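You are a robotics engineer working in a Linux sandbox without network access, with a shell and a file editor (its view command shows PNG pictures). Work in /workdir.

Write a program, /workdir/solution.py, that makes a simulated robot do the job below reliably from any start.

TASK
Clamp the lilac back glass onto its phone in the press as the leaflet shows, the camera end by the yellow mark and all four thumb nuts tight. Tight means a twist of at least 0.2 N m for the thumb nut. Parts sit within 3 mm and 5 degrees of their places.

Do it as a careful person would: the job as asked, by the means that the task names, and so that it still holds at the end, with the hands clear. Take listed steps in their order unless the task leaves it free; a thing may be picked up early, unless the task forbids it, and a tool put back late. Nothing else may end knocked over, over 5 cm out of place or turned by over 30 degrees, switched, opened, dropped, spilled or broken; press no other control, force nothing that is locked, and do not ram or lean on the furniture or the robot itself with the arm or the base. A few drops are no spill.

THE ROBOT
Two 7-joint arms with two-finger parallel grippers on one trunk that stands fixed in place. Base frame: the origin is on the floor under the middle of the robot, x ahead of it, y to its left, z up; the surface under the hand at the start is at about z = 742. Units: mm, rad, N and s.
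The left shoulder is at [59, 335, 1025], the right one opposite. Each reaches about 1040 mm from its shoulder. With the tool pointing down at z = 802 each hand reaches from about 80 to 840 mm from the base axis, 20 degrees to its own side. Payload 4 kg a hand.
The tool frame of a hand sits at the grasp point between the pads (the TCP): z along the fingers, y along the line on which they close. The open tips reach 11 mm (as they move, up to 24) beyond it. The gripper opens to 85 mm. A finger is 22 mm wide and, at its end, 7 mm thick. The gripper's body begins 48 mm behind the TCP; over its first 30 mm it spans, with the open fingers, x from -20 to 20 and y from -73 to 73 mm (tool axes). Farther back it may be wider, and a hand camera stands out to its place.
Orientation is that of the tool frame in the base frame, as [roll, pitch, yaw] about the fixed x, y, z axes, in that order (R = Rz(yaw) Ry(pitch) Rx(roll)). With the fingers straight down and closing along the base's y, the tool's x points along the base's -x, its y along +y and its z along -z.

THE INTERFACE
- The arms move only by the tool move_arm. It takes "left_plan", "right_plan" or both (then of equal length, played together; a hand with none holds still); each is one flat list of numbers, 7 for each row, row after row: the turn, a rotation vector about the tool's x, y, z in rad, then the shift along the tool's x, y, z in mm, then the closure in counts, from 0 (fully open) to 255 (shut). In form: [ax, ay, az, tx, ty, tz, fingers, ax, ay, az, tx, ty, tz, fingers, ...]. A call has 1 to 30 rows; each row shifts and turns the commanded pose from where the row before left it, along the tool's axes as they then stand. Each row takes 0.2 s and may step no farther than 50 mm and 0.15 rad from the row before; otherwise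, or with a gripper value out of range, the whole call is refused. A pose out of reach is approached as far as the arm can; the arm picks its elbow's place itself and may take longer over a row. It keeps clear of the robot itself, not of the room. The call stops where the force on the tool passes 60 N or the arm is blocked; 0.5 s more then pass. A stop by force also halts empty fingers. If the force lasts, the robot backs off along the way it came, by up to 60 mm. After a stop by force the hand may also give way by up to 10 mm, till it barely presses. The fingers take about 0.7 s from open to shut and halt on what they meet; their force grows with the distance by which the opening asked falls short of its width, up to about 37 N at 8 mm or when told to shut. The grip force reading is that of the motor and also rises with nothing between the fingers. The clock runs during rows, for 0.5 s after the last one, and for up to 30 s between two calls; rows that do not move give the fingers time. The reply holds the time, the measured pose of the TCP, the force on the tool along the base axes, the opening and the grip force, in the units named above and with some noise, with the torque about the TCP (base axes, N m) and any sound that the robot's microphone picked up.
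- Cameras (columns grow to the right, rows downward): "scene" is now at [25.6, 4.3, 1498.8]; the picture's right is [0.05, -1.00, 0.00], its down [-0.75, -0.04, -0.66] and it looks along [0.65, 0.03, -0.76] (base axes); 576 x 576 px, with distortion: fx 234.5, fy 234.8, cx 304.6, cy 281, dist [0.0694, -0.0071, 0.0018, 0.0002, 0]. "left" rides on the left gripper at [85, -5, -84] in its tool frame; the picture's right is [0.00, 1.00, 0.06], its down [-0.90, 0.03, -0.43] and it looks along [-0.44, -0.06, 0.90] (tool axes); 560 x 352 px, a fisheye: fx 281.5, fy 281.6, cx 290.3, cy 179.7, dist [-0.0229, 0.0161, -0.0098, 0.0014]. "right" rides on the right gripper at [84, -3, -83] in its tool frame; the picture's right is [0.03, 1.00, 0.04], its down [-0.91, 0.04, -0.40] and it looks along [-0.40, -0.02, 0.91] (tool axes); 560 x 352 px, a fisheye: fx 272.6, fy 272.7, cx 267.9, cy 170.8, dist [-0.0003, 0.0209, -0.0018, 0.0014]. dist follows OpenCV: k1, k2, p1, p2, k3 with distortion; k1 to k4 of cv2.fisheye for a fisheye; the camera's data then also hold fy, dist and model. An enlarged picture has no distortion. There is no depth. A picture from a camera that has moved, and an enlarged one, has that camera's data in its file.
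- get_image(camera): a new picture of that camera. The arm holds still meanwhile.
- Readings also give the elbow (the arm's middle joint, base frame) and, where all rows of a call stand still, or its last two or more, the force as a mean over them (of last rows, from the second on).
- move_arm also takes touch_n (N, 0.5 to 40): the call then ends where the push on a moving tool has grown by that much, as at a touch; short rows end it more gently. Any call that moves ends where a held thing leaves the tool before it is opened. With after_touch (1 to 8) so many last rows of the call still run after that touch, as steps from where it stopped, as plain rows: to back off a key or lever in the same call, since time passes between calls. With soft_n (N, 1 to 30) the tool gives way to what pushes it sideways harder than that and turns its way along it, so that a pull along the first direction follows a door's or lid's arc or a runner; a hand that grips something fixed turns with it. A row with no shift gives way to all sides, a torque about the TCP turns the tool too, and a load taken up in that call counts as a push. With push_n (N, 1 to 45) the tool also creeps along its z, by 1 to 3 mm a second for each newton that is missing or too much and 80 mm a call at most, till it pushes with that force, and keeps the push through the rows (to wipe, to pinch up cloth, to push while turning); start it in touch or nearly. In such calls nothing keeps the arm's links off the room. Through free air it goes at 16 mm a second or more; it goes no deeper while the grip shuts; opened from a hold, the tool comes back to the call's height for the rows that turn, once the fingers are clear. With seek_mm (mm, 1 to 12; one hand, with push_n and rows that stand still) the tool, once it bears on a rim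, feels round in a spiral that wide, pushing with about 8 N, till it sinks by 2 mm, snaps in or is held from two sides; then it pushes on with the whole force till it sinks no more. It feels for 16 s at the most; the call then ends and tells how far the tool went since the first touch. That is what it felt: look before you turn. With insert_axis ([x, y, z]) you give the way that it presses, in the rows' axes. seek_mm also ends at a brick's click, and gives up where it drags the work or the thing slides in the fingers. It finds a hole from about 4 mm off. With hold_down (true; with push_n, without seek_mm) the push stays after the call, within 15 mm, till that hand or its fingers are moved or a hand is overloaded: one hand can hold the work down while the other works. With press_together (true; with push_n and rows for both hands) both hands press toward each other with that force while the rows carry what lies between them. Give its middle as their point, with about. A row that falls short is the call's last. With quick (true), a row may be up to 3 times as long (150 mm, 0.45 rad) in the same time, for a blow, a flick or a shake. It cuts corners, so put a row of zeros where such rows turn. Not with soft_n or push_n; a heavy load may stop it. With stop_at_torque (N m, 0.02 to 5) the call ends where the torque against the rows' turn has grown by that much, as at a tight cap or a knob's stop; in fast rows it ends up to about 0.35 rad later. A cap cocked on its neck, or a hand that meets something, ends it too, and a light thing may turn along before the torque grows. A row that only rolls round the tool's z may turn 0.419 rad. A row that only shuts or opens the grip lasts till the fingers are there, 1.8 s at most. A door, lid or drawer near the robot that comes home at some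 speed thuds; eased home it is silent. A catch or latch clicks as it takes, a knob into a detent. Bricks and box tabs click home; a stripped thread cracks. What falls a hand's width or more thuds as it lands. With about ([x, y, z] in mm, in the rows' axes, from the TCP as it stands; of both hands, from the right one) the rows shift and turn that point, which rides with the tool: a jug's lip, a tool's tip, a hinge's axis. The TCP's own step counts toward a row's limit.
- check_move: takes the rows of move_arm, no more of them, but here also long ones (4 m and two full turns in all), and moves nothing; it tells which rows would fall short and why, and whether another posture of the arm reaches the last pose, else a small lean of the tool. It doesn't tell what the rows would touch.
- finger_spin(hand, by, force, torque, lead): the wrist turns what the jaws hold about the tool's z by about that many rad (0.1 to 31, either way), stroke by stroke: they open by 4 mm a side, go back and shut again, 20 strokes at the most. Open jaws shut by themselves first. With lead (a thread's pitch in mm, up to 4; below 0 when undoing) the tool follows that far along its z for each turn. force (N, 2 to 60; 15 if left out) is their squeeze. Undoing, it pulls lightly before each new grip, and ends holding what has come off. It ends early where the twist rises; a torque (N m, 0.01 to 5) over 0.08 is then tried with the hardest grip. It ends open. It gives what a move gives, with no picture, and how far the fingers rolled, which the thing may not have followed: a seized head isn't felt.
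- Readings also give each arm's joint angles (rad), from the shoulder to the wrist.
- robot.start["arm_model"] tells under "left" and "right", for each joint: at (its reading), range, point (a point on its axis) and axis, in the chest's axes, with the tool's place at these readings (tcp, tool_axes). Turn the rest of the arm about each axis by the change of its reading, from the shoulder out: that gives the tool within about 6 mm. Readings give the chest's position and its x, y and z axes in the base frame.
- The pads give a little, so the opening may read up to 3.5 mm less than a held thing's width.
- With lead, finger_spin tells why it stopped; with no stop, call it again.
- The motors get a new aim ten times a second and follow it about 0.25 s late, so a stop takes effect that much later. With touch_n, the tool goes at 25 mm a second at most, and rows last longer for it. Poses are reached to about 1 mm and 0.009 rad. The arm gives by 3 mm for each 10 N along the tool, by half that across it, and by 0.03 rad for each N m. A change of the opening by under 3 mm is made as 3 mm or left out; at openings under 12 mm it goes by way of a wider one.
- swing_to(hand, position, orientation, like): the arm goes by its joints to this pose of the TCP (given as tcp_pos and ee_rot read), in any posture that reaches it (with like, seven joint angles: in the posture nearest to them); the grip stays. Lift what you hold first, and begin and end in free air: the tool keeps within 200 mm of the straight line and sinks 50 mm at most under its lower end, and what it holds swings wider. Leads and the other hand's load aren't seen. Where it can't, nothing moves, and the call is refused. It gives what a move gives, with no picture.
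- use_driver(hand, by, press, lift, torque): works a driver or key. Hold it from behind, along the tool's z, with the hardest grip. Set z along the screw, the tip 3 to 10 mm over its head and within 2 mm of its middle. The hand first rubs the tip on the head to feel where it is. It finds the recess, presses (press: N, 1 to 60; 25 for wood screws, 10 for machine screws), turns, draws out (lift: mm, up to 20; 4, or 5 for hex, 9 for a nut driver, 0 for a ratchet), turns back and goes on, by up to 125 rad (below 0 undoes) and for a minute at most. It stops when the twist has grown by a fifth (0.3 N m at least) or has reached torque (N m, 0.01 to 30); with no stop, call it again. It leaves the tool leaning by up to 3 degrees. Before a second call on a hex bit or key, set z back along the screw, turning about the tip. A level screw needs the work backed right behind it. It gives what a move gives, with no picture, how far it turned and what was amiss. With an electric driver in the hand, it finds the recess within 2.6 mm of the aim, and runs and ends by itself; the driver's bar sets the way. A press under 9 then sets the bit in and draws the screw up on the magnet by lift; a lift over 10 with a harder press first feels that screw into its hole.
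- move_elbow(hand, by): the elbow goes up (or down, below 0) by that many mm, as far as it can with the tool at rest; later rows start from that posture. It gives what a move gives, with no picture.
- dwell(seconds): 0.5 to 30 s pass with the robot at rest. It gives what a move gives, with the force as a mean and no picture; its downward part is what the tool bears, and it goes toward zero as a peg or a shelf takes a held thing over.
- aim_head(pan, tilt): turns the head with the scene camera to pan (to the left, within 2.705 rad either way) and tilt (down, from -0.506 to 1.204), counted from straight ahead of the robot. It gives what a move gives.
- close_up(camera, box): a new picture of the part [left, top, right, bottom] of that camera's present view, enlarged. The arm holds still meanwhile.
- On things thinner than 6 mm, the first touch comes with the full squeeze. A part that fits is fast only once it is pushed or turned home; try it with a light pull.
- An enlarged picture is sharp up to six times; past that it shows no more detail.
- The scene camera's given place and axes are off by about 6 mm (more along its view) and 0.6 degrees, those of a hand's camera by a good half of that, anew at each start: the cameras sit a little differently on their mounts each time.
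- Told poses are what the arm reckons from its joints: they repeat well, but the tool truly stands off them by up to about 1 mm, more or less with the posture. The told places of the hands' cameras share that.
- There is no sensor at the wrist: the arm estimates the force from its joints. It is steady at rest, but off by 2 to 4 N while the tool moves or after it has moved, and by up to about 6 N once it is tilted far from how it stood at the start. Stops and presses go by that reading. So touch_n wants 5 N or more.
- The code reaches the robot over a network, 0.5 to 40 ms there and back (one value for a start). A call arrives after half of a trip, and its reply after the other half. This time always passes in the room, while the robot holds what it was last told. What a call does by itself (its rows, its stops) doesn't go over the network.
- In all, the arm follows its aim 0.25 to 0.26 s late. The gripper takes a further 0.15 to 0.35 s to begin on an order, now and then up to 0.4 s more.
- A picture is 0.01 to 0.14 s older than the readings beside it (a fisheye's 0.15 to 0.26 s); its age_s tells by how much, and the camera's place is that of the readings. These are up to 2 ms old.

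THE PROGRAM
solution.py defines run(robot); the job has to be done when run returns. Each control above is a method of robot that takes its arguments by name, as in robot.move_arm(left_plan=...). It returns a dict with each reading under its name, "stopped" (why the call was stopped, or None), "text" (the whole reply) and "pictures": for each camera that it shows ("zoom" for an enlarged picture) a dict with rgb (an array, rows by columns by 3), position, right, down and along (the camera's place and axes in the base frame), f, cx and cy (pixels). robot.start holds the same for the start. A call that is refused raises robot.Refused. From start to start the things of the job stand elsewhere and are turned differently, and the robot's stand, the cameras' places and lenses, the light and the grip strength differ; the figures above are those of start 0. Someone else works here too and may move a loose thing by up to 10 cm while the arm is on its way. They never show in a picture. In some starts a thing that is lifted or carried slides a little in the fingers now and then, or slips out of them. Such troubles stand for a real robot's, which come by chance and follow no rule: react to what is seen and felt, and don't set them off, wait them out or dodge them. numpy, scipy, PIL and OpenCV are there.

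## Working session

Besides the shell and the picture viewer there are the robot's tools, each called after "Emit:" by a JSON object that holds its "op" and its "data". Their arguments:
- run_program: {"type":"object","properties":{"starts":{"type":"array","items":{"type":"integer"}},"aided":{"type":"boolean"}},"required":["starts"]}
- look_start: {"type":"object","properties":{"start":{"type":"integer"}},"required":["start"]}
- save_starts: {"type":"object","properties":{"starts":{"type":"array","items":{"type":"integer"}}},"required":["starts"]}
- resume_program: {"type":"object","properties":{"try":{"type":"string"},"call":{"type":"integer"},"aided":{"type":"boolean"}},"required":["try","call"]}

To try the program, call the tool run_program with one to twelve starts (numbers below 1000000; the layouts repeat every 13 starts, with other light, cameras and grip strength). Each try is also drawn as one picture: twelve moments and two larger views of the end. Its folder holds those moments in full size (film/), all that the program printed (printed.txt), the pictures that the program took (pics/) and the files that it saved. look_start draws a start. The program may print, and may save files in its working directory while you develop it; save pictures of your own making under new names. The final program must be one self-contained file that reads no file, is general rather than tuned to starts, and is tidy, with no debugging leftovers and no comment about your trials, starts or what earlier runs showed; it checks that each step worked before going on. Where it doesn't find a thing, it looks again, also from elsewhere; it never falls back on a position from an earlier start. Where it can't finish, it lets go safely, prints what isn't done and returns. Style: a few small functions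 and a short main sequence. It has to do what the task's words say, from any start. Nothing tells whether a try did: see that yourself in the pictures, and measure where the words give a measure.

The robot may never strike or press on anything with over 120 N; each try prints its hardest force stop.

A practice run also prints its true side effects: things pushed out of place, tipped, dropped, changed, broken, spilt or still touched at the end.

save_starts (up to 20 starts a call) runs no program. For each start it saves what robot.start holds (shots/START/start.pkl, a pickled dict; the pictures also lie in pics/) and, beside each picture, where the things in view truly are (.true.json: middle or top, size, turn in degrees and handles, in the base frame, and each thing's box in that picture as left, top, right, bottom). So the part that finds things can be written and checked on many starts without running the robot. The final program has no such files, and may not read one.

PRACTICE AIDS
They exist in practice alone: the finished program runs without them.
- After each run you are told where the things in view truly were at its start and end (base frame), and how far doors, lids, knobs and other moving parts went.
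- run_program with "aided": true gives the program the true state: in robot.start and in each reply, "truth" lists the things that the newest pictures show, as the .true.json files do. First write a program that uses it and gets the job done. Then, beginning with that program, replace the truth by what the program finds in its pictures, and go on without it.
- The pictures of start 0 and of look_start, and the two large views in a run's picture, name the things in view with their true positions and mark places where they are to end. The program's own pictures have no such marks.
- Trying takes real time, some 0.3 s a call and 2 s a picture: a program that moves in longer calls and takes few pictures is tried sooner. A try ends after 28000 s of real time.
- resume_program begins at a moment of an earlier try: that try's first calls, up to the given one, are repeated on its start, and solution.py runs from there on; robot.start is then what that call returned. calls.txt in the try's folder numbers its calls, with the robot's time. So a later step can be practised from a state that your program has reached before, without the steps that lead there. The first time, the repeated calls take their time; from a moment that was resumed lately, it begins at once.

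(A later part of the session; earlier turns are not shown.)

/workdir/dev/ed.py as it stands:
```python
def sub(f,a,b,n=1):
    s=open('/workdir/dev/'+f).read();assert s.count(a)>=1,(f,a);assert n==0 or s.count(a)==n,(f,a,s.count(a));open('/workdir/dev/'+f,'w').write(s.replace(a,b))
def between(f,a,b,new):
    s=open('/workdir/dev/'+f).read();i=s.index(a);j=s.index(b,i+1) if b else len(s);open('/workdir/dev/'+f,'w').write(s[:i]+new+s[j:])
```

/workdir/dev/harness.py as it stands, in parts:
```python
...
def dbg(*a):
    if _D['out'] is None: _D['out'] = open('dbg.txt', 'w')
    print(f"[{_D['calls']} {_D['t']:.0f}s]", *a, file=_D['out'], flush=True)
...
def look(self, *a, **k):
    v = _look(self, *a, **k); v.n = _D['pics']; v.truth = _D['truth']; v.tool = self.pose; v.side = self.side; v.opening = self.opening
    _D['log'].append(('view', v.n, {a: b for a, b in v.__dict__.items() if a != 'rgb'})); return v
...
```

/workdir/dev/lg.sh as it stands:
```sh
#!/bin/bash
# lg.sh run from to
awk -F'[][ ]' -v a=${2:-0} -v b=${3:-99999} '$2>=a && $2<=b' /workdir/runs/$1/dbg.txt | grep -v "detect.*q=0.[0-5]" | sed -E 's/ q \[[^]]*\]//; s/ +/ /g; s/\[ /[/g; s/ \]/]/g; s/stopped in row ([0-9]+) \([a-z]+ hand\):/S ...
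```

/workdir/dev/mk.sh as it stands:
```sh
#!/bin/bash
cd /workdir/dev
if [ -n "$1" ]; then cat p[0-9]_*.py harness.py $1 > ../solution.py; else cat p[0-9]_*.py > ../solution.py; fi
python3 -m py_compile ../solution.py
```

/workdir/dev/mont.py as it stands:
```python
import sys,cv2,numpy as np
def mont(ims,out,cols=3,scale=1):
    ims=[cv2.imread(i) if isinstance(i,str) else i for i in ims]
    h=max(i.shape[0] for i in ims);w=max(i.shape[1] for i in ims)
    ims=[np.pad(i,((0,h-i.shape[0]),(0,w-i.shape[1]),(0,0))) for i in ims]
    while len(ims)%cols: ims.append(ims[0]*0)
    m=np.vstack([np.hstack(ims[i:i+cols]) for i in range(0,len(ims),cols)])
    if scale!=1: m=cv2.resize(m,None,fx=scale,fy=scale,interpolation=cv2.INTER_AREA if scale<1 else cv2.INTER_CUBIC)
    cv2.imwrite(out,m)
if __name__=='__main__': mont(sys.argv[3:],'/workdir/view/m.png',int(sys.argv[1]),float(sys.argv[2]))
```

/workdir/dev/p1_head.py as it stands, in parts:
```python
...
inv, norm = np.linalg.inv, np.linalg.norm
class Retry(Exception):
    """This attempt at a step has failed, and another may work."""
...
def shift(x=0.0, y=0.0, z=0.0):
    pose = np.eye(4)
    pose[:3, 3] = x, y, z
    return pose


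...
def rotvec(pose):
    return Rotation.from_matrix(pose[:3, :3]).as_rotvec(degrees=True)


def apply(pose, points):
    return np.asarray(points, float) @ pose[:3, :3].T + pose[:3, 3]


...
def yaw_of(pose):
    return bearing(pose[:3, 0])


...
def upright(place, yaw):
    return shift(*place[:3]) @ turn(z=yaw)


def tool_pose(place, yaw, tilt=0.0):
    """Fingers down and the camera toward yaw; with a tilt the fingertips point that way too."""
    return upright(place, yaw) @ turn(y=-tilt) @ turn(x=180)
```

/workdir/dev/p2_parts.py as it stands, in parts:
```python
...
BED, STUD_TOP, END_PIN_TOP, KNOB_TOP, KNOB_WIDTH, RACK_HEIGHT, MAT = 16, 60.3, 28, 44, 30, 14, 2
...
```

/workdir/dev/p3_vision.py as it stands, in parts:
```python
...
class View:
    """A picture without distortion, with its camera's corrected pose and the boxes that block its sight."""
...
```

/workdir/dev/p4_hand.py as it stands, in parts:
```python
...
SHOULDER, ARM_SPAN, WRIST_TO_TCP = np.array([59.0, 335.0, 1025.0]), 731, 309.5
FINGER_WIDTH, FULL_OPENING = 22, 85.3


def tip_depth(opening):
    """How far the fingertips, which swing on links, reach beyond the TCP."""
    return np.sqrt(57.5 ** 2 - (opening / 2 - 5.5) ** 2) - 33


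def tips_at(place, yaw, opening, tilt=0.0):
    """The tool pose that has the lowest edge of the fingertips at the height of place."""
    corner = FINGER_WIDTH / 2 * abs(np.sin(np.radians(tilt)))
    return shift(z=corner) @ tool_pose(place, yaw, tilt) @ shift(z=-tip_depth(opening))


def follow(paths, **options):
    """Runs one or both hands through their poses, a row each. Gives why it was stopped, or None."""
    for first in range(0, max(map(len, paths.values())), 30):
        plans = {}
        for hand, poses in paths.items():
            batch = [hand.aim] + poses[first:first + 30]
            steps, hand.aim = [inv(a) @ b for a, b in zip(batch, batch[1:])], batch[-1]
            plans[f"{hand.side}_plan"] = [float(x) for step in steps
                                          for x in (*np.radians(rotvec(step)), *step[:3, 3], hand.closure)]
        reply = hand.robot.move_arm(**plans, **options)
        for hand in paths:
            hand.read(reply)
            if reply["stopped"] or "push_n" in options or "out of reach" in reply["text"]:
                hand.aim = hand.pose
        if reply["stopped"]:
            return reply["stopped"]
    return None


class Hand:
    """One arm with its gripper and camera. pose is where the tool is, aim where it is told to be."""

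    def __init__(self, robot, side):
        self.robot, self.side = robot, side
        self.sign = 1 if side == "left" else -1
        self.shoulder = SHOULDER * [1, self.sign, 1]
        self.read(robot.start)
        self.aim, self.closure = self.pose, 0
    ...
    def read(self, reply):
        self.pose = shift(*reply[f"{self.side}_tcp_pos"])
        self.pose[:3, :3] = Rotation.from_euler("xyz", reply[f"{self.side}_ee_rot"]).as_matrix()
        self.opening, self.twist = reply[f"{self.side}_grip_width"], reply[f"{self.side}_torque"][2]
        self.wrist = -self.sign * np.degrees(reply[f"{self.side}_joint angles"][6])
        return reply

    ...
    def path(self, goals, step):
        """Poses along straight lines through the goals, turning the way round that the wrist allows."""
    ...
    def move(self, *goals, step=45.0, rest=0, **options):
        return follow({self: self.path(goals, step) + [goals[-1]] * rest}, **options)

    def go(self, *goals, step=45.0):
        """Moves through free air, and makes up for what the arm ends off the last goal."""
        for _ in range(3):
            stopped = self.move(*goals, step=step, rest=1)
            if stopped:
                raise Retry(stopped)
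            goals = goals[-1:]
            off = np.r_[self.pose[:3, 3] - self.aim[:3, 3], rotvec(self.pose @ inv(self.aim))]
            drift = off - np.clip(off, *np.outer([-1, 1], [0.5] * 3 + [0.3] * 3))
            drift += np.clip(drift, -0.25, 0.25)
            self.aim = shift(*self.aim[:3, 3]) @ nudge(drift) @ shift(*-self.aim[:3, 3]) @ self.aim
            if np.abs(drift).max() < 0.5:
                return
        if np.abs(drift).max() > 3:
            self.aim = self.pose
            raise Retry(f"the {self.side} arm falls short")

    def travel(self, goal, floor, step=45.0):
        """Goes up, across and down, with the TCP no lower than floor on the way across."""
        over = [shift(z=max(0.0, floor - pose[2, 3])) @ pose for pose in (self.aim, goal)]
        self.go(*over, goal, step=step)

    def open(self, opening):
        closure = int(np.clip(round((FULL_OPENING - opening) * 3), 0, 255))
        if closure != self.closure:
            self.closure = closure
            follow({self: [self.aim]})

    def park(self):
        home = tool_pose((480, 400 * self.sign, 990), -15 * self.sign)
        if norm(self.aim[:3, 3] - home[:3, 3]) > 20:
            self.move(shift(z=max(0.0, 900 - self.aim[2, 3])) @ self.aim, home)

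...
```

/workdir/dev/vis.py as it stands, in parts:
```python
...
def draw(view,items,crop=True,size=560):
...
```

```bash
cd /workdir; dev/lg.sh 012_start0 | grep -E "fit#|SEAT|STOP|CHECK" | cut -c1-170 | head -75
```

```text
[5 316s] fit#1 detect back glass [755. 295.9 759.6 0. 0. -104.8] q=0.98 d [-0.8 0.3 -0.1 0. 0. -0.1] true [754.0,295.0] 758.0 75.0 0
[13 328s] fit#2 measure_grip back glass [496.4 20.3 811.5 -0.1 -0.2 92.4] q=0.99 d [0.6 -0.3 -0.2 0.1 0.1 -0.1] true [495.0,21.0] 810.0 -88.0 0
[14 328s] fit#3 measure_press press base [495.7 4. 741.9 0. 0. 92.5] q=0.59 d [-0.2 1.2 0. 0. 0. 0.] true [495.0,5.0] 742.0 -88.0 0
[17 330s] fit#4 measure_grip back glass [495.6 6.3 779.5 -0.3 -2.4 92.4] q=0.99 d [0. 0.1 0.2 -0.1 -0. 0.] true [495.0,7.0] 775.0 -88.0 3
[18 330s] fit#5 measure_press press base [495.9 4.1 741.9 0. 0. 92.4] q=0.59 d [0. -0.2 0. 0. 0. -0.1] true [495.0,5.0] 742.0 -88.0 0
[20 333s] SEAT [-0.4 0.1 2.7 -0.3 -2.4 0.]
[23 335s] fit#6 put back glass [495.4 5.1 763.5 -1.3 -2.6 91.9] q=0.47 d [1. 0.5 -7.6 -1.3 -2.6 -0.5] true [495.0,5.0] 758.0 -88.0 0
[23 335s] CHECKPOINT back glass
[36 357s] fit#7 detect windowed pad [760.2 287.5 759.5 0. 0. -83.9] q=0.98 d [0.2 -0.5 0.3 0. 0. -1.] true [759.0,287.0] 758.0 96.0 0
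[44 369s] fit#8 measure_grip windowed pad [495.5 18.8 810.8 0.1 -0.3 92.6] q=0.98 d [-0. -0.3 -0.4 0. 0. -0.1] true [495.0,19.0] 809.0 -88.0 1
[45 369s] fit#9 measure_press press base [496.2 4. 741.9 0. 0. 92.5] q=0.76 d [-0.1 -0.3 0. 0. 0. 0.1] true [495.0,5.0] 742.0 -88.0 0
[47 371s] fit#10 measure_grip windowed pad [496.2 5.8 778.3 0.1 -1.6 92.6] q=0.98 d [0.2 0. 0.1 -0. 0.1 0.1] true [495.0,6.0] 775.0 -88.0 2
[48 371s] fit#11 measure_press press base [495.6 4. 741.9 0. 0. 92.4] q=0.61 d [-0. 0.6 0. 0. 0. -0.1] true [495.0,5.0] 742.0 -88.0 0
[50 374s] SEAT [-0.2 0.1 -1.8 0.1 -0. 0.1]
[53 376s] fit#12 put windowed pad [495.1 4.4 767. 0.8 -5.4 92.8] q=0.46 d [0.4 0.5 -5.1 0.8 -5.4 0.4] true [495.0,4.0] 759.0 -87.0 0
[53 376s] CHECKPOINT windowed pad
[58 385s] fit#13 detect pressure plate [825.7 -113.7 746.1 0. 0. 100.8] q=1.00 d [-0.6 0.1 -0.1 0. 0. 0.4] true [825.0,-114.0] 744.0 -79.0 0
[69 401s] fit#14 detect pressure plate [627.1 58.3 745.7 0. 0. 93.] q=0.97 d [1. -0.1 1.8 0. 0. 0.6] true [627.0,58.0] 744.0 -87.0 0
[75 409s] fit#15 measure_grip pressure plate [480.7 4.3 811. -0.1 -0.1 92.5] q=0.90 d [0.6 -0.1 -0.4 -0.1 0. 0.1] true [480.0,4.0] 809.0 -88.0 0
[76 409s] fit#16 measure_press press base [495.4 4.2 741.9 0. 0. 92.3] q=0.44 d [0.3 0.2 0. 0. 0. -0.2] true [495.0,5.0] 742.0 -88.0 0
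[78 410s] fit#17 measure_grip pressure plate [495.6 4. 805.4 -0.2 0.1 92.6] q=0.92 d [-0.2 0.1 -0. -0. 0.1 0.1] true [495.0,4.0] 803.0 -88.0 0
[79 410s] fit#18 measure_press press base [495.6 4.7 741.9 0. 0. 92.3] q=0.35 d [0.7 -0. 0. 0. 0. -0.2] true [495.0,5.0] 742.0 -88.0 0
[81 416s] SEAT [0.6 -0.2 -0.2 -0.2 0.1 0.1]
[84 418s] fit#19 put pressure plate [494.9 3.9 778.1 -0.1 0.3 92.5] q=0.85 d [-0.1 0.7 1. -0.1 0.3 0.1] true [495.0,5.0] 774.0 -88.0 0
[84 418s] CHECKPOINT pressure plate
[87 421s] fit#20 detect spacer [699.9 -104.5 744.1 0. 0. 0.] q=1.00 d [0.3 0.2 0.4 0. 0. 0.] true [699.0,-105.0] 744.0 -90.0 0
[96 432s] fit#21 measure_grip spacer [440.4 71.6 812. 0.3 -0.1 32.6] q=1.00 d [0.3 -0.4 0.1 0.1 0.1 0.] true [440.0,72.0] 812.0 -58.0 1
[97 432s] fit#22 measure_press press base [495.7 4.9 741.9 0. 0. 92.1] q=0.66 d [0.9 -0.1 0. 0. 0. -0.4] true [495.0,5.0] 742.0 -88.0 0
[100 434s] fit#23 measure_grip spacer [450.5 84.1 805.3 0.3 -0. 32.1] q=1.00 d [0.4 0.3 -0. 0. 0.1 0.] true [450.0,84.0] 805.0 -58.0 1
[101 434s] fit#24 measure_press press base [496.4 5. 741.9 0. 0. 92.3] q=0.40 d [0. -0.8 0. 0. 0. 0.2] true [495.0,5.0] 742.0 -88.0 0
[103 438s] SEAT [-0. 0.3 -0.7 0.3 -0. 0.]
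[106 440s] fit#25 put spacer [448.4 82. 785.7 -0.1 -0. 32.1] q=0.73 d [-2.8 0.1 0.6 -0.1 -0. 0.] true [450.0,83.0] 784.0 -59.0 0
[106 440s] CHECKPOINT spacer
[110 449s] fit#26 detect spacer [749. 180.1 744.6 0. 0. 0.] q=1.00 d [0.3 -0.1 0.6 0. 0. 0.] true [748.0,180.0] 744.0 -91.0 0
[118 459s] fit#27 measure_grip spacer [530.1 -62.8 811.2 0.3 0.1 -27.8] q=0.98 d [0.4 0.2 -0.1 0.2 -0.2 -0.] true [529.0,-62.0] 810.0 -118.0 0
[119 459s] fit#28 measure_press press base [494.9 5.6 741.9 0. 0. 92.4] q=0.59 d [0.7 0.8 0. 0. 0. 0.4] true [495.0,5.0] 742.0 -88.0 0
[121 460s] fit#29 measure_grip spacer [540.6 -72.8 805.5 0.3 -0. -27.3] q=0.95 d [0.1 -0.4 0.1 0.1 0. 0.] true [539.0,-72.0] 804.0 -117.0 0
[122 460s] fit#30 measure_press press base [494.6 5.5 741.9 0. 0. 92.4] q=0.39 d [-0.1 0.3 0. 0. 0. -0.] true [495.0,5.0] 742.0 -88.0 0
[124 463s] l [541.5 -72.2 829.8] [-179.9 0.2 -42.2] w 15.6 26.7 F [-0.6,-1.0,0.1] Tz -0.05 t10 STOP7 touch
[124 463s] SEAT [1.3 0.8 18.5 0.3 -0. 0.3]
[127 465s] fit#31 put spacer [538.9 -71.9 785.3 -0.1 0.1 -27.6] q=0.46 d [-1.5 -0.1 0.2 -0.1 0.1 -0.] true [541.0,-66.0] 781.0 175.0 90
[127 465s] CHECKPOINT spacer
[133 476s] fit#32 detect spacer [738.2 -137.1 744.6 0. 0. 0.] q=1.00 d [-0.1 -0.3 0.2 0. 0. 0.] true [737.0,-137.0] 744.0 -109.0 0
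[140 485s] fit#33 measure_grip spacer [523.6 76.6 812.5 0.2 0. 17.3] q=0.95 d [0.1 -0. -0.1 -0.1 -0.1 0.] true [523.0,76.0] 812.0 -92.0 0
[141 485s] fit#34 measure_press press base [494.6 5.3 741.9 0. 0. 92.2] q=0.64 d [-0.3 0.2 0. 0. 0. -0.2] true [495.0,5.0] 742.0 -88.0 0
[143 486s] fit#35 measure_grip spacer [534.2 86.9 805.5 0.1 -0. 17.2] q=0.96 d [0.1 -0. -0.1 -0.1 -0.1 0.] true [534.0,86.0] 805.0 -92.0 0
[144 486s] fit#36 measure_press press base [495.2 4. 741.9 0. 0. 92.3] q=0.51 d [-1.4 -0.5 0. 0. 0. 0.1] true [495.0,5.0] 742.0 -88.0 0
[146 490s] SEAT [0.3 -0.6 -0.3 0.1 -0. -0.]
[149 492s] fit#37 put spacer [532.7 85.4 785.5 0. 0.1 17.2] q=0.77 d [-1.2 -1.2 0.4 0. 0.1 0.] true [533.0,86.0] 784.0 -92.0 0
[149 492s] CHECKPOINT spacer
[152 497s] fit#38 detect spacer [727.4 -214.7 744.1 0. 0. 0.] q=1.00 d [-0. 0.2 0.5 0. 0. 0.] true [727.0,-215.0] 744.0 -104.0 0
[160 507s] fit#39 measure_grip spacer [442.9 -84.5 812. 0.1 -0. 107.3] q=0.94 d [-0.4 0.5 0.2 0.1 0. 0.] true [442.0,-85.0] 812.0 12.0 0
[161 507s] fit#40 measure_press press base [494.9 5.3 741.9 0. 0. 92.2] q=0.70 d [-0.1 -0.2 0. 0. 0. -0.] true [495.0,5.0] 742.0 -88.0 0
[163 509s] fit#41 measure_grip spacer [455.6 -75.9 805.1 0.1 0. 107.3] q=0.89 d [-0.1 -0.1 0.1 0. 0.1 0.] true [455.0,-76.0] 805.0 12.0 0
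[164 509s] fit#42 measure_press press base [494.7 5. 741.9 0. 0. 92.1] q=0.49 d [-0.3 0.2 0. 0. 0. -0.1] true [495.0,5.0] 742.0 -88.0 0
[166 513s] r [456. -76. 815.2] [-179.9 0.3 32.2] w 15.0 26.5 F [-1.7,0.3,1.4] Tz 0.15 t10 STOP14 touch
[166 513s] SEAT [0.1 -0.3 4.5 0.1 0. 0.1]
[169 515s] fit#43 put spacer [454.8 -76.8 785.2 -0.1 -0.1 107.2] q=0.92 d [-0.1 1.3 0.1 -0.1 -0.1 0.] true [456.0,-76.0] 784.0 6.0 0
[169 515s] CHECKPOINT spacer
[173 520s] fit#44 detect thumb nut [711.5 -180.9 742.3 0. 0. 0.] q=0.93 d [-1. 0.1 -1.5 0. 0. 0.] true [712.0,-181.0] 744.0 -116.0 0
[186 541s] fit#45 detect spacer [377.7 196.2 744.2 0. 0. 0.] q=0.63 d [0.1 0.2 0.3 0. 0. 0.] true [399.0,167.0] 784.0 -70.0 0
[186 541s] fit#45 detect spacer [365.3 -12.6 743.8 0. 0. 0.] q=0.67 d [-1.8 -0.7 -0.1 0. 0. 0.] true [389.0,-13.0] 784.0 31.0 0
[191 557s] fit#46 detect thumb nut [611.8 -234.9 742.3 0. 0. 0.] q=0.92 d [-1.2 0. -1.9 0. 0. 0.] true [613.0,-235.0] 744.0 -100.0 0
[198 567s] fit#47 measure_grip thumb nut [439.8 72.3 811.3 0.2 -0.2 32.2] q=0.86 d [-0.5 -0.3 -0.1 0.2 -0.1 -0.] true [441.0,74.0] 813.0 -67.0 0
[199 567s] fit#48 measure_press press base [494.5 5.5 741.9 0. 0. 92.3] q=0.19 d [0.3 0.4 0. 0. 0. 0.1] true [393.0,77.0] 742.0 -65.0 0
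[202 569s] fit#49 measure_grip thumb nut [449.7 83.7 804.8 -0. 0. 32.2] q=0.87 d [0.2 0.4 0.1 0.1 0.1 0.] true [450.0,85.0] 807.0 -65.0 0
[203 569s] fit#50 measure_press press base [493.5 5.2 741.9 0. 0. 92.7] q=0.03 d [0. 1.4 0. 0. 0. 0.5] true [393.0,77.0] 742.0 -65.0 0
[205 571s] SEAT [-0.4 -0.4 4.9 -0. 0.1 -0.]
[205 571s] CHECKPOINT thumb nut
```

View /workdir/runs/012_start0/film.png

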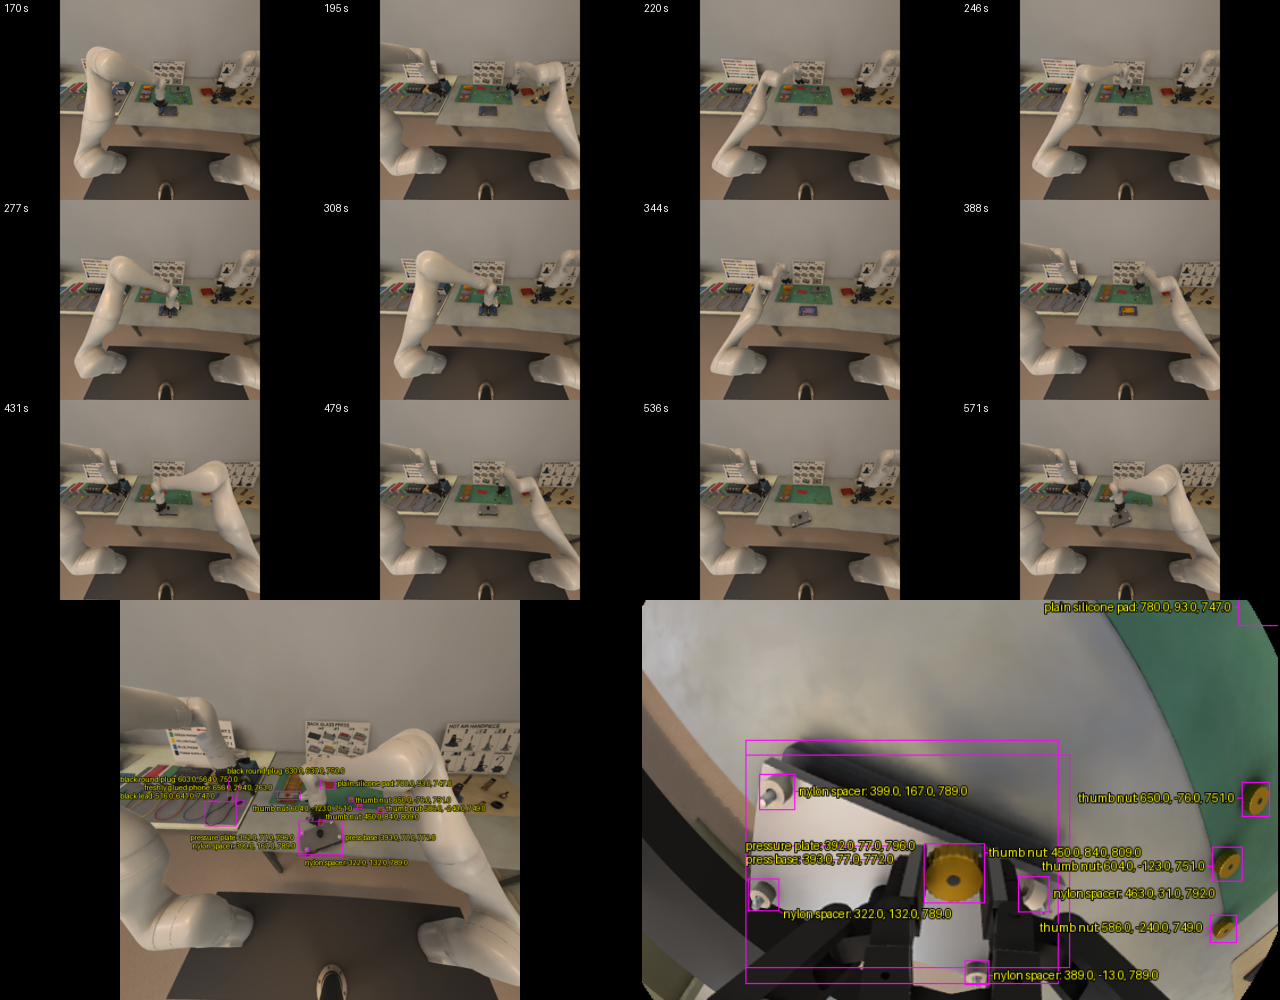

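```bash
cd /workdir; awk -F'[][ ]' '$2>=169 && $2<=185' runs/012_start0/dbg.txt | cut -c1-330; dev/lg.sh 012_start0 24 35
```

```text
[169 515s] fit#43 put spacer [454.8 -76.8 785.2  -0.1  -0.1 107.2] q=0.92 d [-0.1  1.3  0.1 -0.1 -0.1  0. ] true [456.0, -76.0] 784.0 6.0 0
[169 515s] CHECKPOINT spacer
[170 518s]   . move r [ 712.1 -181.2  839.4] [-180.     0.    14.9] w 24.1 0.1 F [0.5, -0.5, 1.0] Tz 0.01 q [ 0.  -0.   1.3  0. ] 
[171 519s]   . move r [ 712.1 -181.1  839.6] [-180.    -0.1   14.9] w 24.1 0.0 F [0.7, -0.6, 1.2] Tz 0.01 q [ 0.  -0.   1.3  0. ] 
[172 520s]   . move r [ 712.1 -181.1  839.6] [-180.    -0.1   14.9] w 35.4 0.0 F [0.5, -0.6, 1.2] Tz 0.01 q [ 0.  -0.   1.3  0. ] 
[173 520s] fit#44 detect thumb nut [ 711.5 -180.9  742.3    0.     0.     0. ] q=0.93 d [-1.   0.1 -1.5  0.   0.   0. ] true [712.0, -181.0] 744.0 -116.0 0
[174 521s]   . move r [ 711.  -180.6  787.9] [-180.    -0.1   14.9] w 35.4 0.1 F [1.4, -0.6, 1.7] Tz 0.11 q [ 0.  -0.   1.2  0. ] 
[175 522s]   . move r [ 711.2 -181.   767.3] [-180.     0.    14.9] w 35.4 0.1 F [-1.0, -1.6, 3.2] Tz 0.13 q [ 0.  -0.   1.2  0. ] {'touch_n': 9}
[176 524s]   . move r [ 711.1 -180.1  767.8] [-180.    -0.1   14.9] w 26.9 36.2 F [-0.6, -0.6, 2.2] Tz 0.14 q [ 0.  -0.   1.2  0. ] 
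[177 525s]   . move r [ 710.5 -180.8  797.9] [-180.     0.    14.9] w 26.9 36.2 F [-1.0, 0.5, -1.4] Tz 0.12 q [ 0.  -0.   1.2  0. ] 
[178 529s]   . move r [445.4  70.5 839.2] [179.4  -0.6  46.5] w 26.9 35.8 F [10.2, -5.6, 2.5] Tz 0.1 q [-0.1  0.1  1.  -0.1] 
[179 530s]   . move r [445.3  70.7 839.2] [179.5  -0.4  47.1] w 26.9 35.8 F [16.1, -7.9, 4.8] Tz 0.07 q [-0.1  0.1  1.  -0.1] 
[180 531s]   . move r [427.9  78.3 834.6] [-178.9    0.3   47.7] w 26.9 36.1 F [2.9, 4.5, 1.7] Tz 0.05 q [-0.1  0.1  1.  -0.1] 
[181 532s]   . move r [428.7  75.6 893.9] [-178.8    0.7   47.6] w 26.9 36.2 F [-0.9, -0.3, -0.3] Tz -0.06 q [-0.1  0.1  1.1 -0. ] 
[182 536s]   . move r [ 480.  -400.1  991. ] [179.7   0.4  14.9] w 26.9 36.2 F [-1.4, 0.7, 1.1] Tz 0.05 q [ 0.1 -0.   1.2  0.5] 
[183 539s]   . move l [468.5  17.8 976.5] [179.6   0.  -35.7] w 23.5 0.0 F [0.1, -3.6, -0.7] Tz -0.26 q [-0.1  0.   1.2 -0.1] 
[184 540s]   . move l [470.8  16.9 974.8] [179.6   0.  -34.8] w 23.5 0.1 F [-0.1, -2.9, -0.7] Tz -0.07 q [-0.1  0.   1.2 -0.1] 
[185 541s]   . move l [470.8  16.9 974.8] [179.6   0.  -34.8] w 84.7 0.1 F [-0.1, -2.8, -0.6] Tz -0.05 q [-0.1  0.   1.2 -0.1] 
[24 339s] l [865.9 290.6 851.5] [179.9 -21.3 5.7] w 66.0 0.0 F [-1.2,-2.5,-3.0] Tz 0.17 
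[25 340s] l [866.1 290.7 851.] [-180. -21.4 5.7] w 66.0 0.1 F [-1.9,-3.1,-2.8] Tz 0.21 
[26 341s] l [866.1 291. 849.7] [-180. -20.9 5.7] w 66.0 0.0 F [-2.9,-3.8,-2.4] Tz 0.3 
[27 342s] l [866.1 291. 849.7] [-180. -20.9 5.7] w 43.9 0.1 F [-2.9,-3.8,-2.4] Tz 0.32 
[28 343s] l [884.9 292.9 798.4] [-179.9 -21. 5.7] w 43.9 0.0 F [-1.2,-1.7,-0.2] Tz 0.03 
[29 344s] l [886. 293.2 798.3] [-179.9 -21. 5.7] w 43.9 0.0 F [0.2,-1.0,-0.4] Tz -0.05 
[30 346s] l [890.9 294.4 784.7] [-179.9 -21. 5.7] w 43.9 0.1 F [-1.5,-2.6,-2.0] Tz -0.03 t8
[31 350s] l [791.9 297.8 786.5] [180. -21.2 5.8] w 43.9 0.5 F [2.1,-2.6,0.3] Tz 0.05 t15
[32 351s] l [770.5 295.7 851.7] [-179.9 -21. 5.7] w 43.9 0.1 F [-1.4,-1.6,-2.9] Tz 0.06 
[33 355s] l [753.3 293.9 850.2] [179.9 0. 95.9] w 43.9 0.1 F [-2.6,-1.7,-1.2] Tz -0.13 
[34 356s] l [753.6 292.7 849.5] [179.9 -0.1 95.8] w 43.9 0.1 F [-2.7,-0.3,-0.7] Tz -0.07 
[35 357s] l [753.6 292.7 849.5] [179.9 -0.1 95.8] w 72.1 0.0 F [-2.4,-0.3,-0.9] Tz -0.09 
```

```bash
cd /workdir/dev; cat > rv.py <<'EOF'
"""offline: load(run) -> views {n:View}, fits"""
import os
exec(open('/workdir/dev/vis.py').read())
KINDS={k.name:k for k in list(globals().values()) if isinstance(k,Kind)}
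def load(run):
    d=f'/workdir/runs/{run}';log=pickle.load(open(d+'/log.pkl','rb'))
    files=sorted(glob.glob(d+'/pics/*_zoom.png'),key=lambda f:int(os.path.basename(f).split('_')[0]))
    V=[e for e in log if e[0]=='view'];views={}
    import json
    meta=[json.load(open(f[:-4]+'.json')) for f in files]
    files=files[len(files)-len(V):] if len(files)>=len(V) else files
    for f,(_,n,st) in zip(files,V):
        v=View.__new__(View);v.__dict__.update(st);v.rgb=cv2.imread(f)[...,::-1].astype(np.float32);v.file=f;views[n]=v
    return views,[dict(e[2],n=e[1]) for e in log if e[0]=='fit']
def show(run,ns,cols=3,scale=.8,crop=True):
    views,fits=load(run);ims=[]
    for n in ns:
        F=[f for f in fits if f['n']==n and (f['by']!='detect' or f['q']>.5)]
        if F: views[n].boxes=F[0]['boxes']
        ims.append(draw(views[n],[(KINDS[f['kind']],f['pose']) for f in F],crop))
    mont(ims,'/workdir/view/m.png',cols,scale)
if __name__=='__main__': show(sys.argv[1],[int(a) for a in sys.argv[5:]],int(sys.argv[2]),float(sys.argv[3]),int(sys.argv[4]))
EOF
python3 rv.py 012_start0 3 0.85 0 22 24 28 30 34 40
```

```text
(no output)
```

View /workdir/view/m.png

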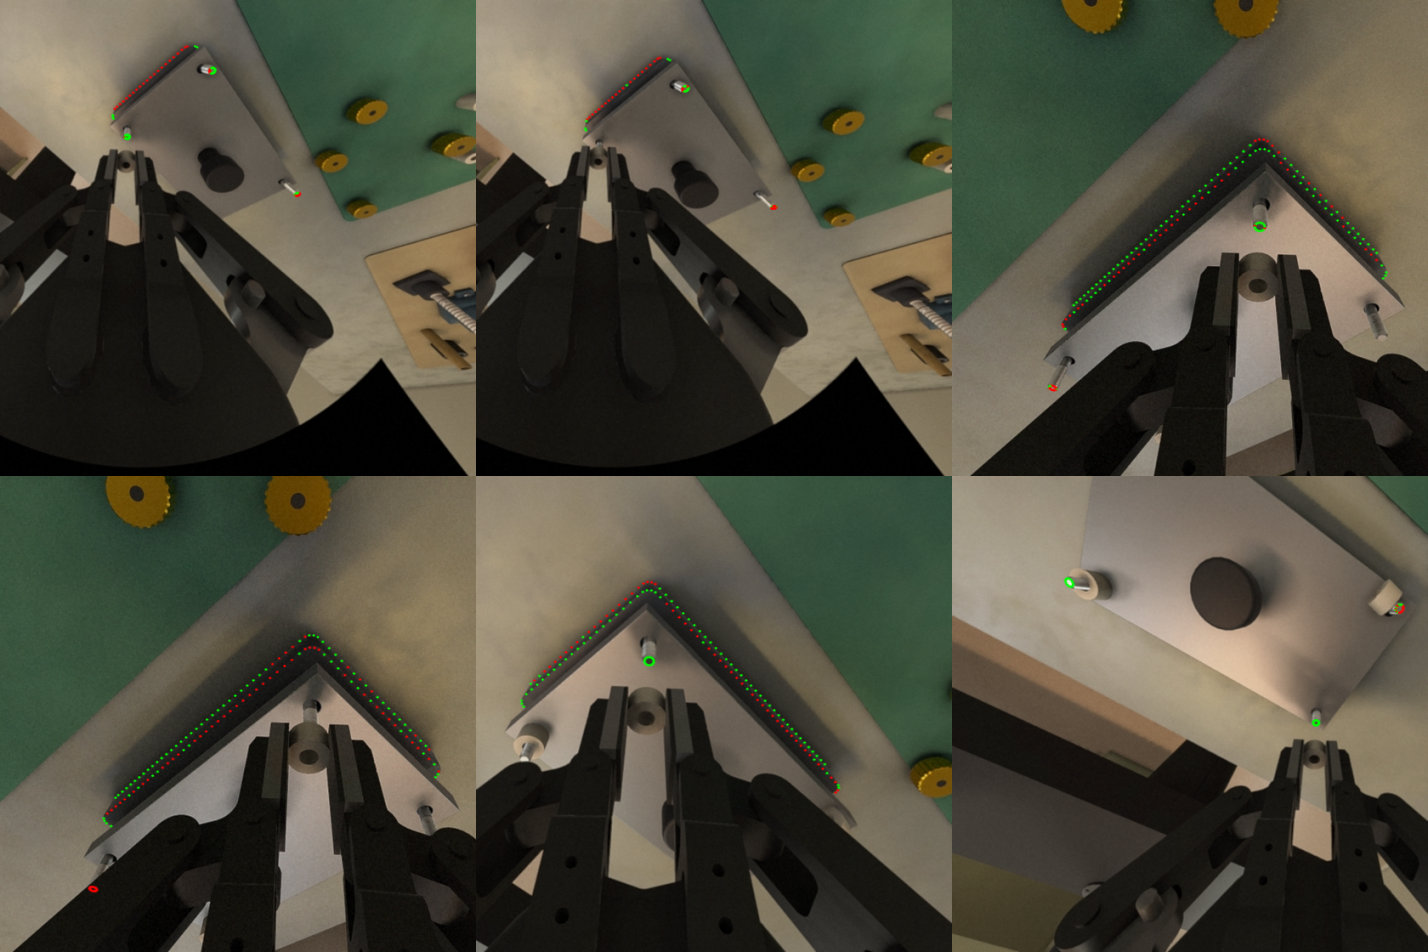

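```bash
cd /workdir/dev; python3 rv.py 012_start0 4 0.62 0 21 27 33 39 25 37 43 47
```

```text
(no output)
```

View /workdir/view/m.png

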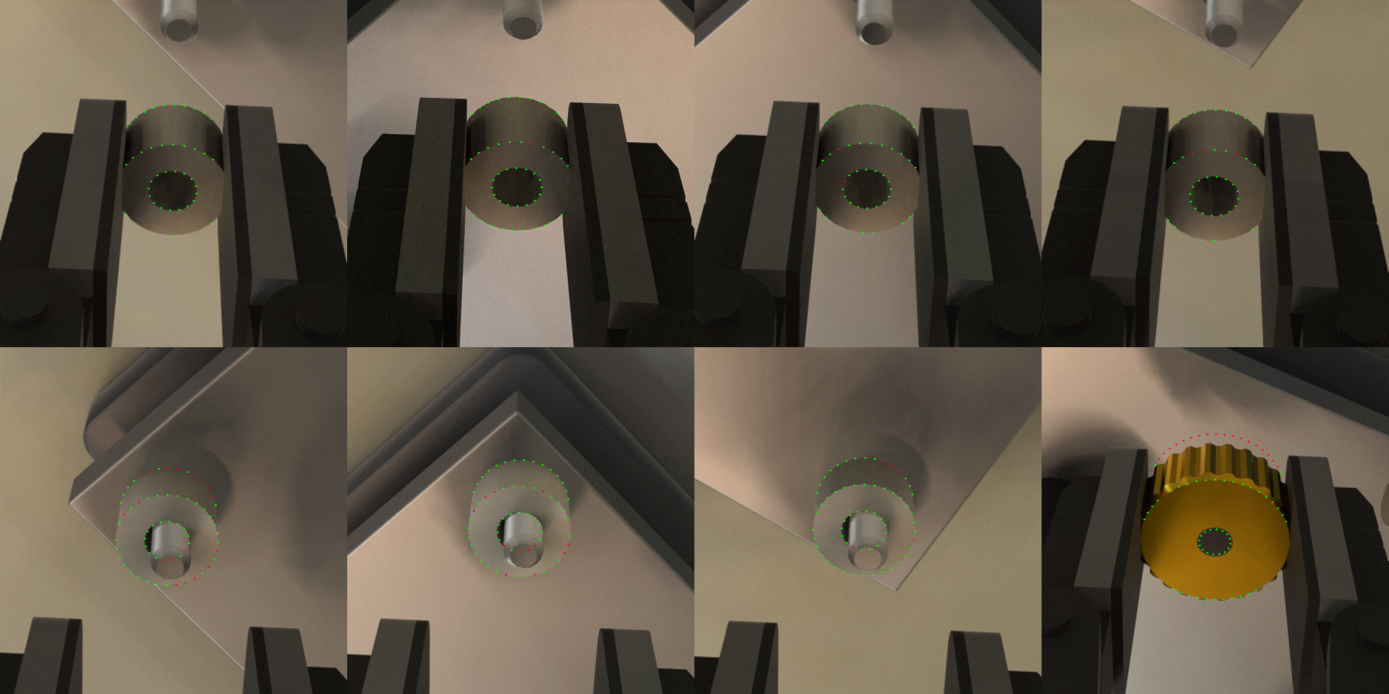

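```bash
cd /workdir/dev; cat >> harness.py <<'EOF'
def tru(robot, name, near=None, cam='scene'):
    T = [t for t in robot.get_image(camera=cam)['truth'] if name in t['name']]
    t = min(T, key=lambda t: norm(np.array(t['centre'][:2]) - near[:2])) if near is not None else T[0]
    dbg('TRUE', t['name'], t['centre'], t['foot_top_z'], t['yaw'], t['tilt'], {k: v for k, v in t.items() if k not in ('name', 'centre', 'foot_top_z', 'yaw', 'tilt', 'size', 'box')})
    return upright((*t['centre'][:2], t['foot_top_z'][0]), t['yaw'])
EOF
cat > e7.py <<'EOF'
def dev(robot):
    L,R=[Hand(robot,s) for s in('left','right')]
    P=tru(robot,'press base');N=tru(robot,'thumb nut',np.array([604,-123]));G=tru(robot,'glass');G[2,3]+=.4;P[2,3]+=.4;N[2,3]+=.4
    # nut from the side
    R.go(tool_pose(N[:3,3]+[-15,0,35],0,75)@shift(60,0,-70)); R.look(N[:3,3]+[0,0,7],22)
    R.go(tool_pose(N[:3,3]+[0,0,110],0))
    g=tips_at(N[:3,3]+[0,0,3],0,26);R.open(36);R.go(shift(z=20)@g);R.move(g,step=5);R.open(18)
    stud=apply(P,(80,-42,STUD_TOP));dbg('stud',stud)
    s=tips_at(stud+[0,0,3],0,26);R.travel(shift(z=5)@s,860)
    tru(robot,'thumb nut',stud,'right')
    R.move(shift(z=-8)@s,step=1,touch_n=7);tru(robot,'thumb nut',stud,'right')
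    for i in range(3):
        R.read(robot.finger_spin(hand='right',by=12.56,force=15,lead=1));tru(robot,'thumb nut',stud,'right');R.look(stud,30)
    R.aim=R.pose;R.closure=int((85.3-R.opening)*3);R.move(shift(z=60)@R.aim);R.park()
    # glass
    g=tips_at(G[:3,3]-[0,0,2],yaw_of(G),58);L.open(72);L.travel(shift(z=15)@g,860);L.move(g,step=5);L.open(50)
    spot=np.array([480,200,742.4]);p=tips_at(spot,75,58);L.travel(shift(z=4)@p,830);L.open(66);L.move(shift(z=20)@p)
    for depth in (0.6,-0.5,-2):
        G=tru(robot,'glass',None,'left');p=tips_at([*G[:2,3],742.4],yaw_of(G),62);L.open(62);L.go(shift(z=8)@p)
        L.move(shift(z=-6)@p,step=1,touch_n=6);z=L.pose[2,3]
        p[2,3]=z+tip_depth(58)-tip_depth(62)+depth;L.move(p);L.open(50);L.move(shift(z=20)@p,step=5);tru(robot,'glass',None,'left')
        if L.opening>55: L.move(shift(z=2)@p,step=5)
        L.open(66);L.move(shift(z=20)@p)
EOF
./mk.sh e7.py
```

```text
(no output)
```

Emit:
{"op": "run_program", "data": {"starts": [0], "aided": true}}

```text
start 0: the program ran to its end; ended at 7 s after 5 calls; force stops 0; side effects: none; picture: runs/013_start0/film.png
truly, at the start (base frame, mm): press base middle [658.0, 58.0, 774.0], turned -87.0 degrees; plain silicone pad middle [849.0, 109.0, 747.0], turned -103.0 degrees; freshly glued phone middle [666.0, 295.0, 763.0], turned 93.0 degrees; lilac back glass middle [754.0, 295.0, 759.0], turned 75.0 degrees; windowed silicone pad middle [852.0, 288.0, 761.0], turned 95.0 degrees; pressure plate middle [825.0, -114.0, 766.0], turned -79.0 degrees; end stop middle [646.0, 187.0, 752.0], turned -83.0 degrees; end stop middle [642.0, -199.0, 752.0], turned -131.0 degrees; nylon spacer middle [699.0, -105.0, 749.0], turned -90.0 degrees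; nylon spacer middle [737.0, -137.0, 749.0], turned -109.0 degrees; nylon spacer middle [727.0, -215.0, 749.0], turned -104.0 degrees; nylon spacer middle [748.0, 180.0, 749.0], turned -91.0 degrees; thumb nut middle [604.0, -123.0, 751.0], turned -88.0 degrees; thumb nut middle [712.0, -181.0, 751.0], turned -116.0 degrees; thumb nut middle [612.0, -235.0, 751.0], turned -99.0 degrees; thumb nut middle [650.0, -76.0, 751.0], turned -123.0 degrees
truly, at the end (base frame, mm): press base middle [658.0, 58.0, 774.0], turned -87.0 degrees; plain silicone pad middle [849.0, 109.0, 747.0], turned -103.0 degrees; freshly glued phone middle [666.0, 295.0, 763.0], turned 93.0 degrees; lilac back glass middle [754.0, 295.0, 759.0], turned 75.0 degrees; windowed silicone pad middle [852.0, 288.0, 761.0], turned 95.0 degrees; pressure plate middle [825.0, -114.0, 766.0], turned -79.0 degrees; end stop middle [646.0, 187.0, 752.0], turned -83.0 degrees; end stop middle [642.0, -199.0, 752.0], turned -131.0 degrees; nylon spacer middle [699.0, -105.0, 749.0], turned -90.0 degrees; nylon spacer middle [737.0, -137.0, 749.0], turned -109.0 degrees; nylon spacer middle [727.0, -215.0, 749.0], turned -104.0 degrees; nylon spacer middle [748.0, 180.0, 749.0], turned -91.0 degrees; thumb nut middle [604.0, -123.0, 751.0], turned -88.0 degrees; thumb nut middle [712.0, -181.0, 751.0], turned -116.0 degrees; thumb nut middle [612.0, -235.0, 751.0], turned -99.0 degrees; thumb nut middle [650.0, -76.0, 751.0], turned -123.0 degrees
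Traceback (most recent call last):
  File "solution.py", line 874, in run
    try: dev(Proxy(robot))
         ~~~^^^^^^^^^^^^^^
  File "solution.py", line 886, in dev
    R.go(tool_pose(N[:3,3]+[-15,0,35],0,75)@shift(60,0,-70)); R.look(N[:3,3]+[0,0,7],22)
    ~~~~^^^^^^^^^^^^^^^^^^^^^^^^^^^^^^^^^^^^^^^^^^^^^^^^^^^^
  File "solution.py", line 428, in go
    stopped = self.move(*goals, step=step, rest=1)
  File "solution.py", line 423, in move
    return follow({self: self.path(goals, step) + [goals[-1]] * rest}, **options)
  File "solution.py", line 365, in follow
    reply = hand.robot.move_arm(**plans, **options)
  File "solution.py", line 837, in call
    r = getattr(s.r, n)(**k); _D['calls'] += 1; _D['t'] = r.get('t', _D['t']); _D['last'] = r
Refused: row 1 steps farther than a row can; nothing moved

real 6
```

```bash
cd /workdir; cat runs/013_start0/dbg.txt | head -8 | cut -c1-420; wc -l dev/p?_*.py solution.py
```

```text
[1 0s] TRUE press base [658.0, 58.0, 774.0] [744.0, 805.0] -87.0 0 {}
[2 0s] TRUE thumb nut [604.0, -123.0, 751.0] [744.0, 758.0] -88.0 0 {}
[3 0s] TRUE lilac back glass [754.0, 295.0, 759.0] [758.0, 759.0] 75.0 0 {}
[4 7s]   . move r [ 533.4 -134.9  881.1] [-179.7  -64.3   26. ] w 85.3 0.0 F [-0.8, 0.6, 4.2] Tz -0.23 q [-1.5 -0.4 -1.6  1.6]  right hand out of reach, approached as far as the arm can: row 27 (row 27: joint 4 at its end (1 is at the shoulder); short by 3.0 mm and 0.052 rad)
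[4 7s] Traceback (most recent call last):
  File "solution.py", line 874, in run
    try: dev(Proxy(robot))
         ~~~^^^^^^^^^^^^^^
   80 dev/p1_head.py
   76 dev/p2_parts.py
  182 dev/p3_vision.py
  146 dev/p4_hand.py
  153 dev/p5_job.py
  184 dev/p6_pick.py
  904 solution.py
 1725 total
```

```bash
cd /workdir/dev; cat > /tmp/ed1.py <<'EOF'
import sys; sys.path.insert(0,'/workdir/dev')
from ed import *
between('p4_hand.py','        for hand in paths:\n            hand.read(reply)','class Hand','''        stopped = reply["stopped"] or (SHORT if SHORT in reply["text"] else None)
        for hand in paths:
            hand.read(reply)
            if stopped or "push_n" in options:
                hand.aim = hand.pose
        if stopped:
            return stopped
    return None


''')
sub('p4_hand.py','FINGER_WIDTH, FULL_OPENING = 22, 85.3','FINGER_WIDTH, FULL_OPENING = 22, 85.3\nSHORT = "out of reach"')
sub('p4_hand.py','''            if stopped:
                raise Retry(stopped)
            goals = goals[-1:]
            off = np.r_[self.pose[:3, 3] - self.aim[:3, 3], rotvec(self.pose @ inv(self.aim))]
''','''            if stopped not in (None, SHORT):
                raise Retry(stopped)
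            goals, self.aim = goals[-1:], goals[-1]
            off = np.r_[self.pose[:3, 3] - self.aim[:3, 3], rotvec(self.pose @ inv(self.aim))]
''')
sub('e7.py',"R.go(tool_pose(N[:3,3]+[-15,0,35],0,75)@shift(60,0,-70)); R.look(N[:3,3]+[0,0,7],22)","R.go(tool_pose([640,-190,790],20,45)); R.look(np.array([712,-181,751.]),22)")
EOF
python3 /tmp/ed1.py; ./mk.sh e7.py
```

```text
(no output)
```

Emit:
{"op": "run_program", "data": {"starts": [0], "aided": true}}

```text
start 0: the program ran to its end; ended at 241 s after 67 calls; force stops 0; side effects: none; picture: runs/014_start0/film.png
truly, at the start (base frame, mm): press base middle [658.0, 58.0, 774.0], turned -87.0 degrees; plain silicone pad middle [849.0, 109.0, 747.0], turned -103.0 degrees; freshly glued phone middle [666.0, 295.0, 763.0], turned 93.0 degrees; lilac back glass middle [754.0, 295.0, 759.0], turned 75.0 degrees; windowed silicone pad middle [852.0, 288.0, 761.0], turned 95.0 degrees; pressure plate middle [825.0, -114.0, 766.0], turned -79.0 degrees; end stop middle [646.0, 187.0, 752.0], turned -83.0 degrees; end stop middle [642.0, -199.0, 752.0], turned -131.0 degrees; nylon spacer middle [699.0, -105.0, 749.0], turned -90.0 degrees; nylon spacer middle [737.0, -137.0, 749.0], turned -109.0 degrees; nylon spacer middle [727.0, -215.0, 749.0], turned -104.0 degrees; nylon spacer middle [748.0, 180.0, 749.0], turned -91.0 degrees; thumb nut middle [604.0, -123.0, 751.0], turned -88.0 degrees; thumb nut middle [712.0, -181.0, 751.0], turned -116.0 degrees; thumb nut middle [612.0, -235.0, 751.0], turned -99.0 degrees; thumb nut middle [650.0, -76.0, 751.0], turned -123.0 degrees
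truly, at the end (base frame, mm): press base middle [658.0, 58.0, 774.0], turned -87.0 degrees; plain silicone pad middle [849.0, 109.0, 747.0], turned -103.0 degrees; freshly glued phone middle [666.0, 295.0, 763.0], turned 93.0 degrees; lilac back glass middle [473.0, 202.0, 743.0], turned 76.0 degrees; windowed silicone pad middle [852.0, 288.0, 761.0], turned 95.0 degrees; pressure plate middle [825.0, -114.0, 766.0], turned -79.0 degrees; end stop middle [646.0, 187.0, 752.0], turned -83.0 degrees; end stop middle [642.0, -199.0, 752.0], turned -131.0 degrees; nylon spacer middle [699.0, -105.0, 749.0], turned -90.0 degrees; nylon spacer middle [737.0, -137.0, 749.0], turned -109.0 degrees; nylon spacer middle [727.0, -215.0, 749.0], turned -104.0 degrees; thumb nut middle [620.0, -24.0, 805.0], turned 22.0 degrees; thumb nut middle [712.0, -181.0, 751.0], turned -116.0 degrees; thumb nut middle [612.0, -235.0, 751.0], turned -99.0 degrees; thumb nut middle [650.0, -76.0, 751.0], turned -123.0 degrees; new element middle [651.0, -519.0, 784.0], turned -70.0 degrees
real 196
```

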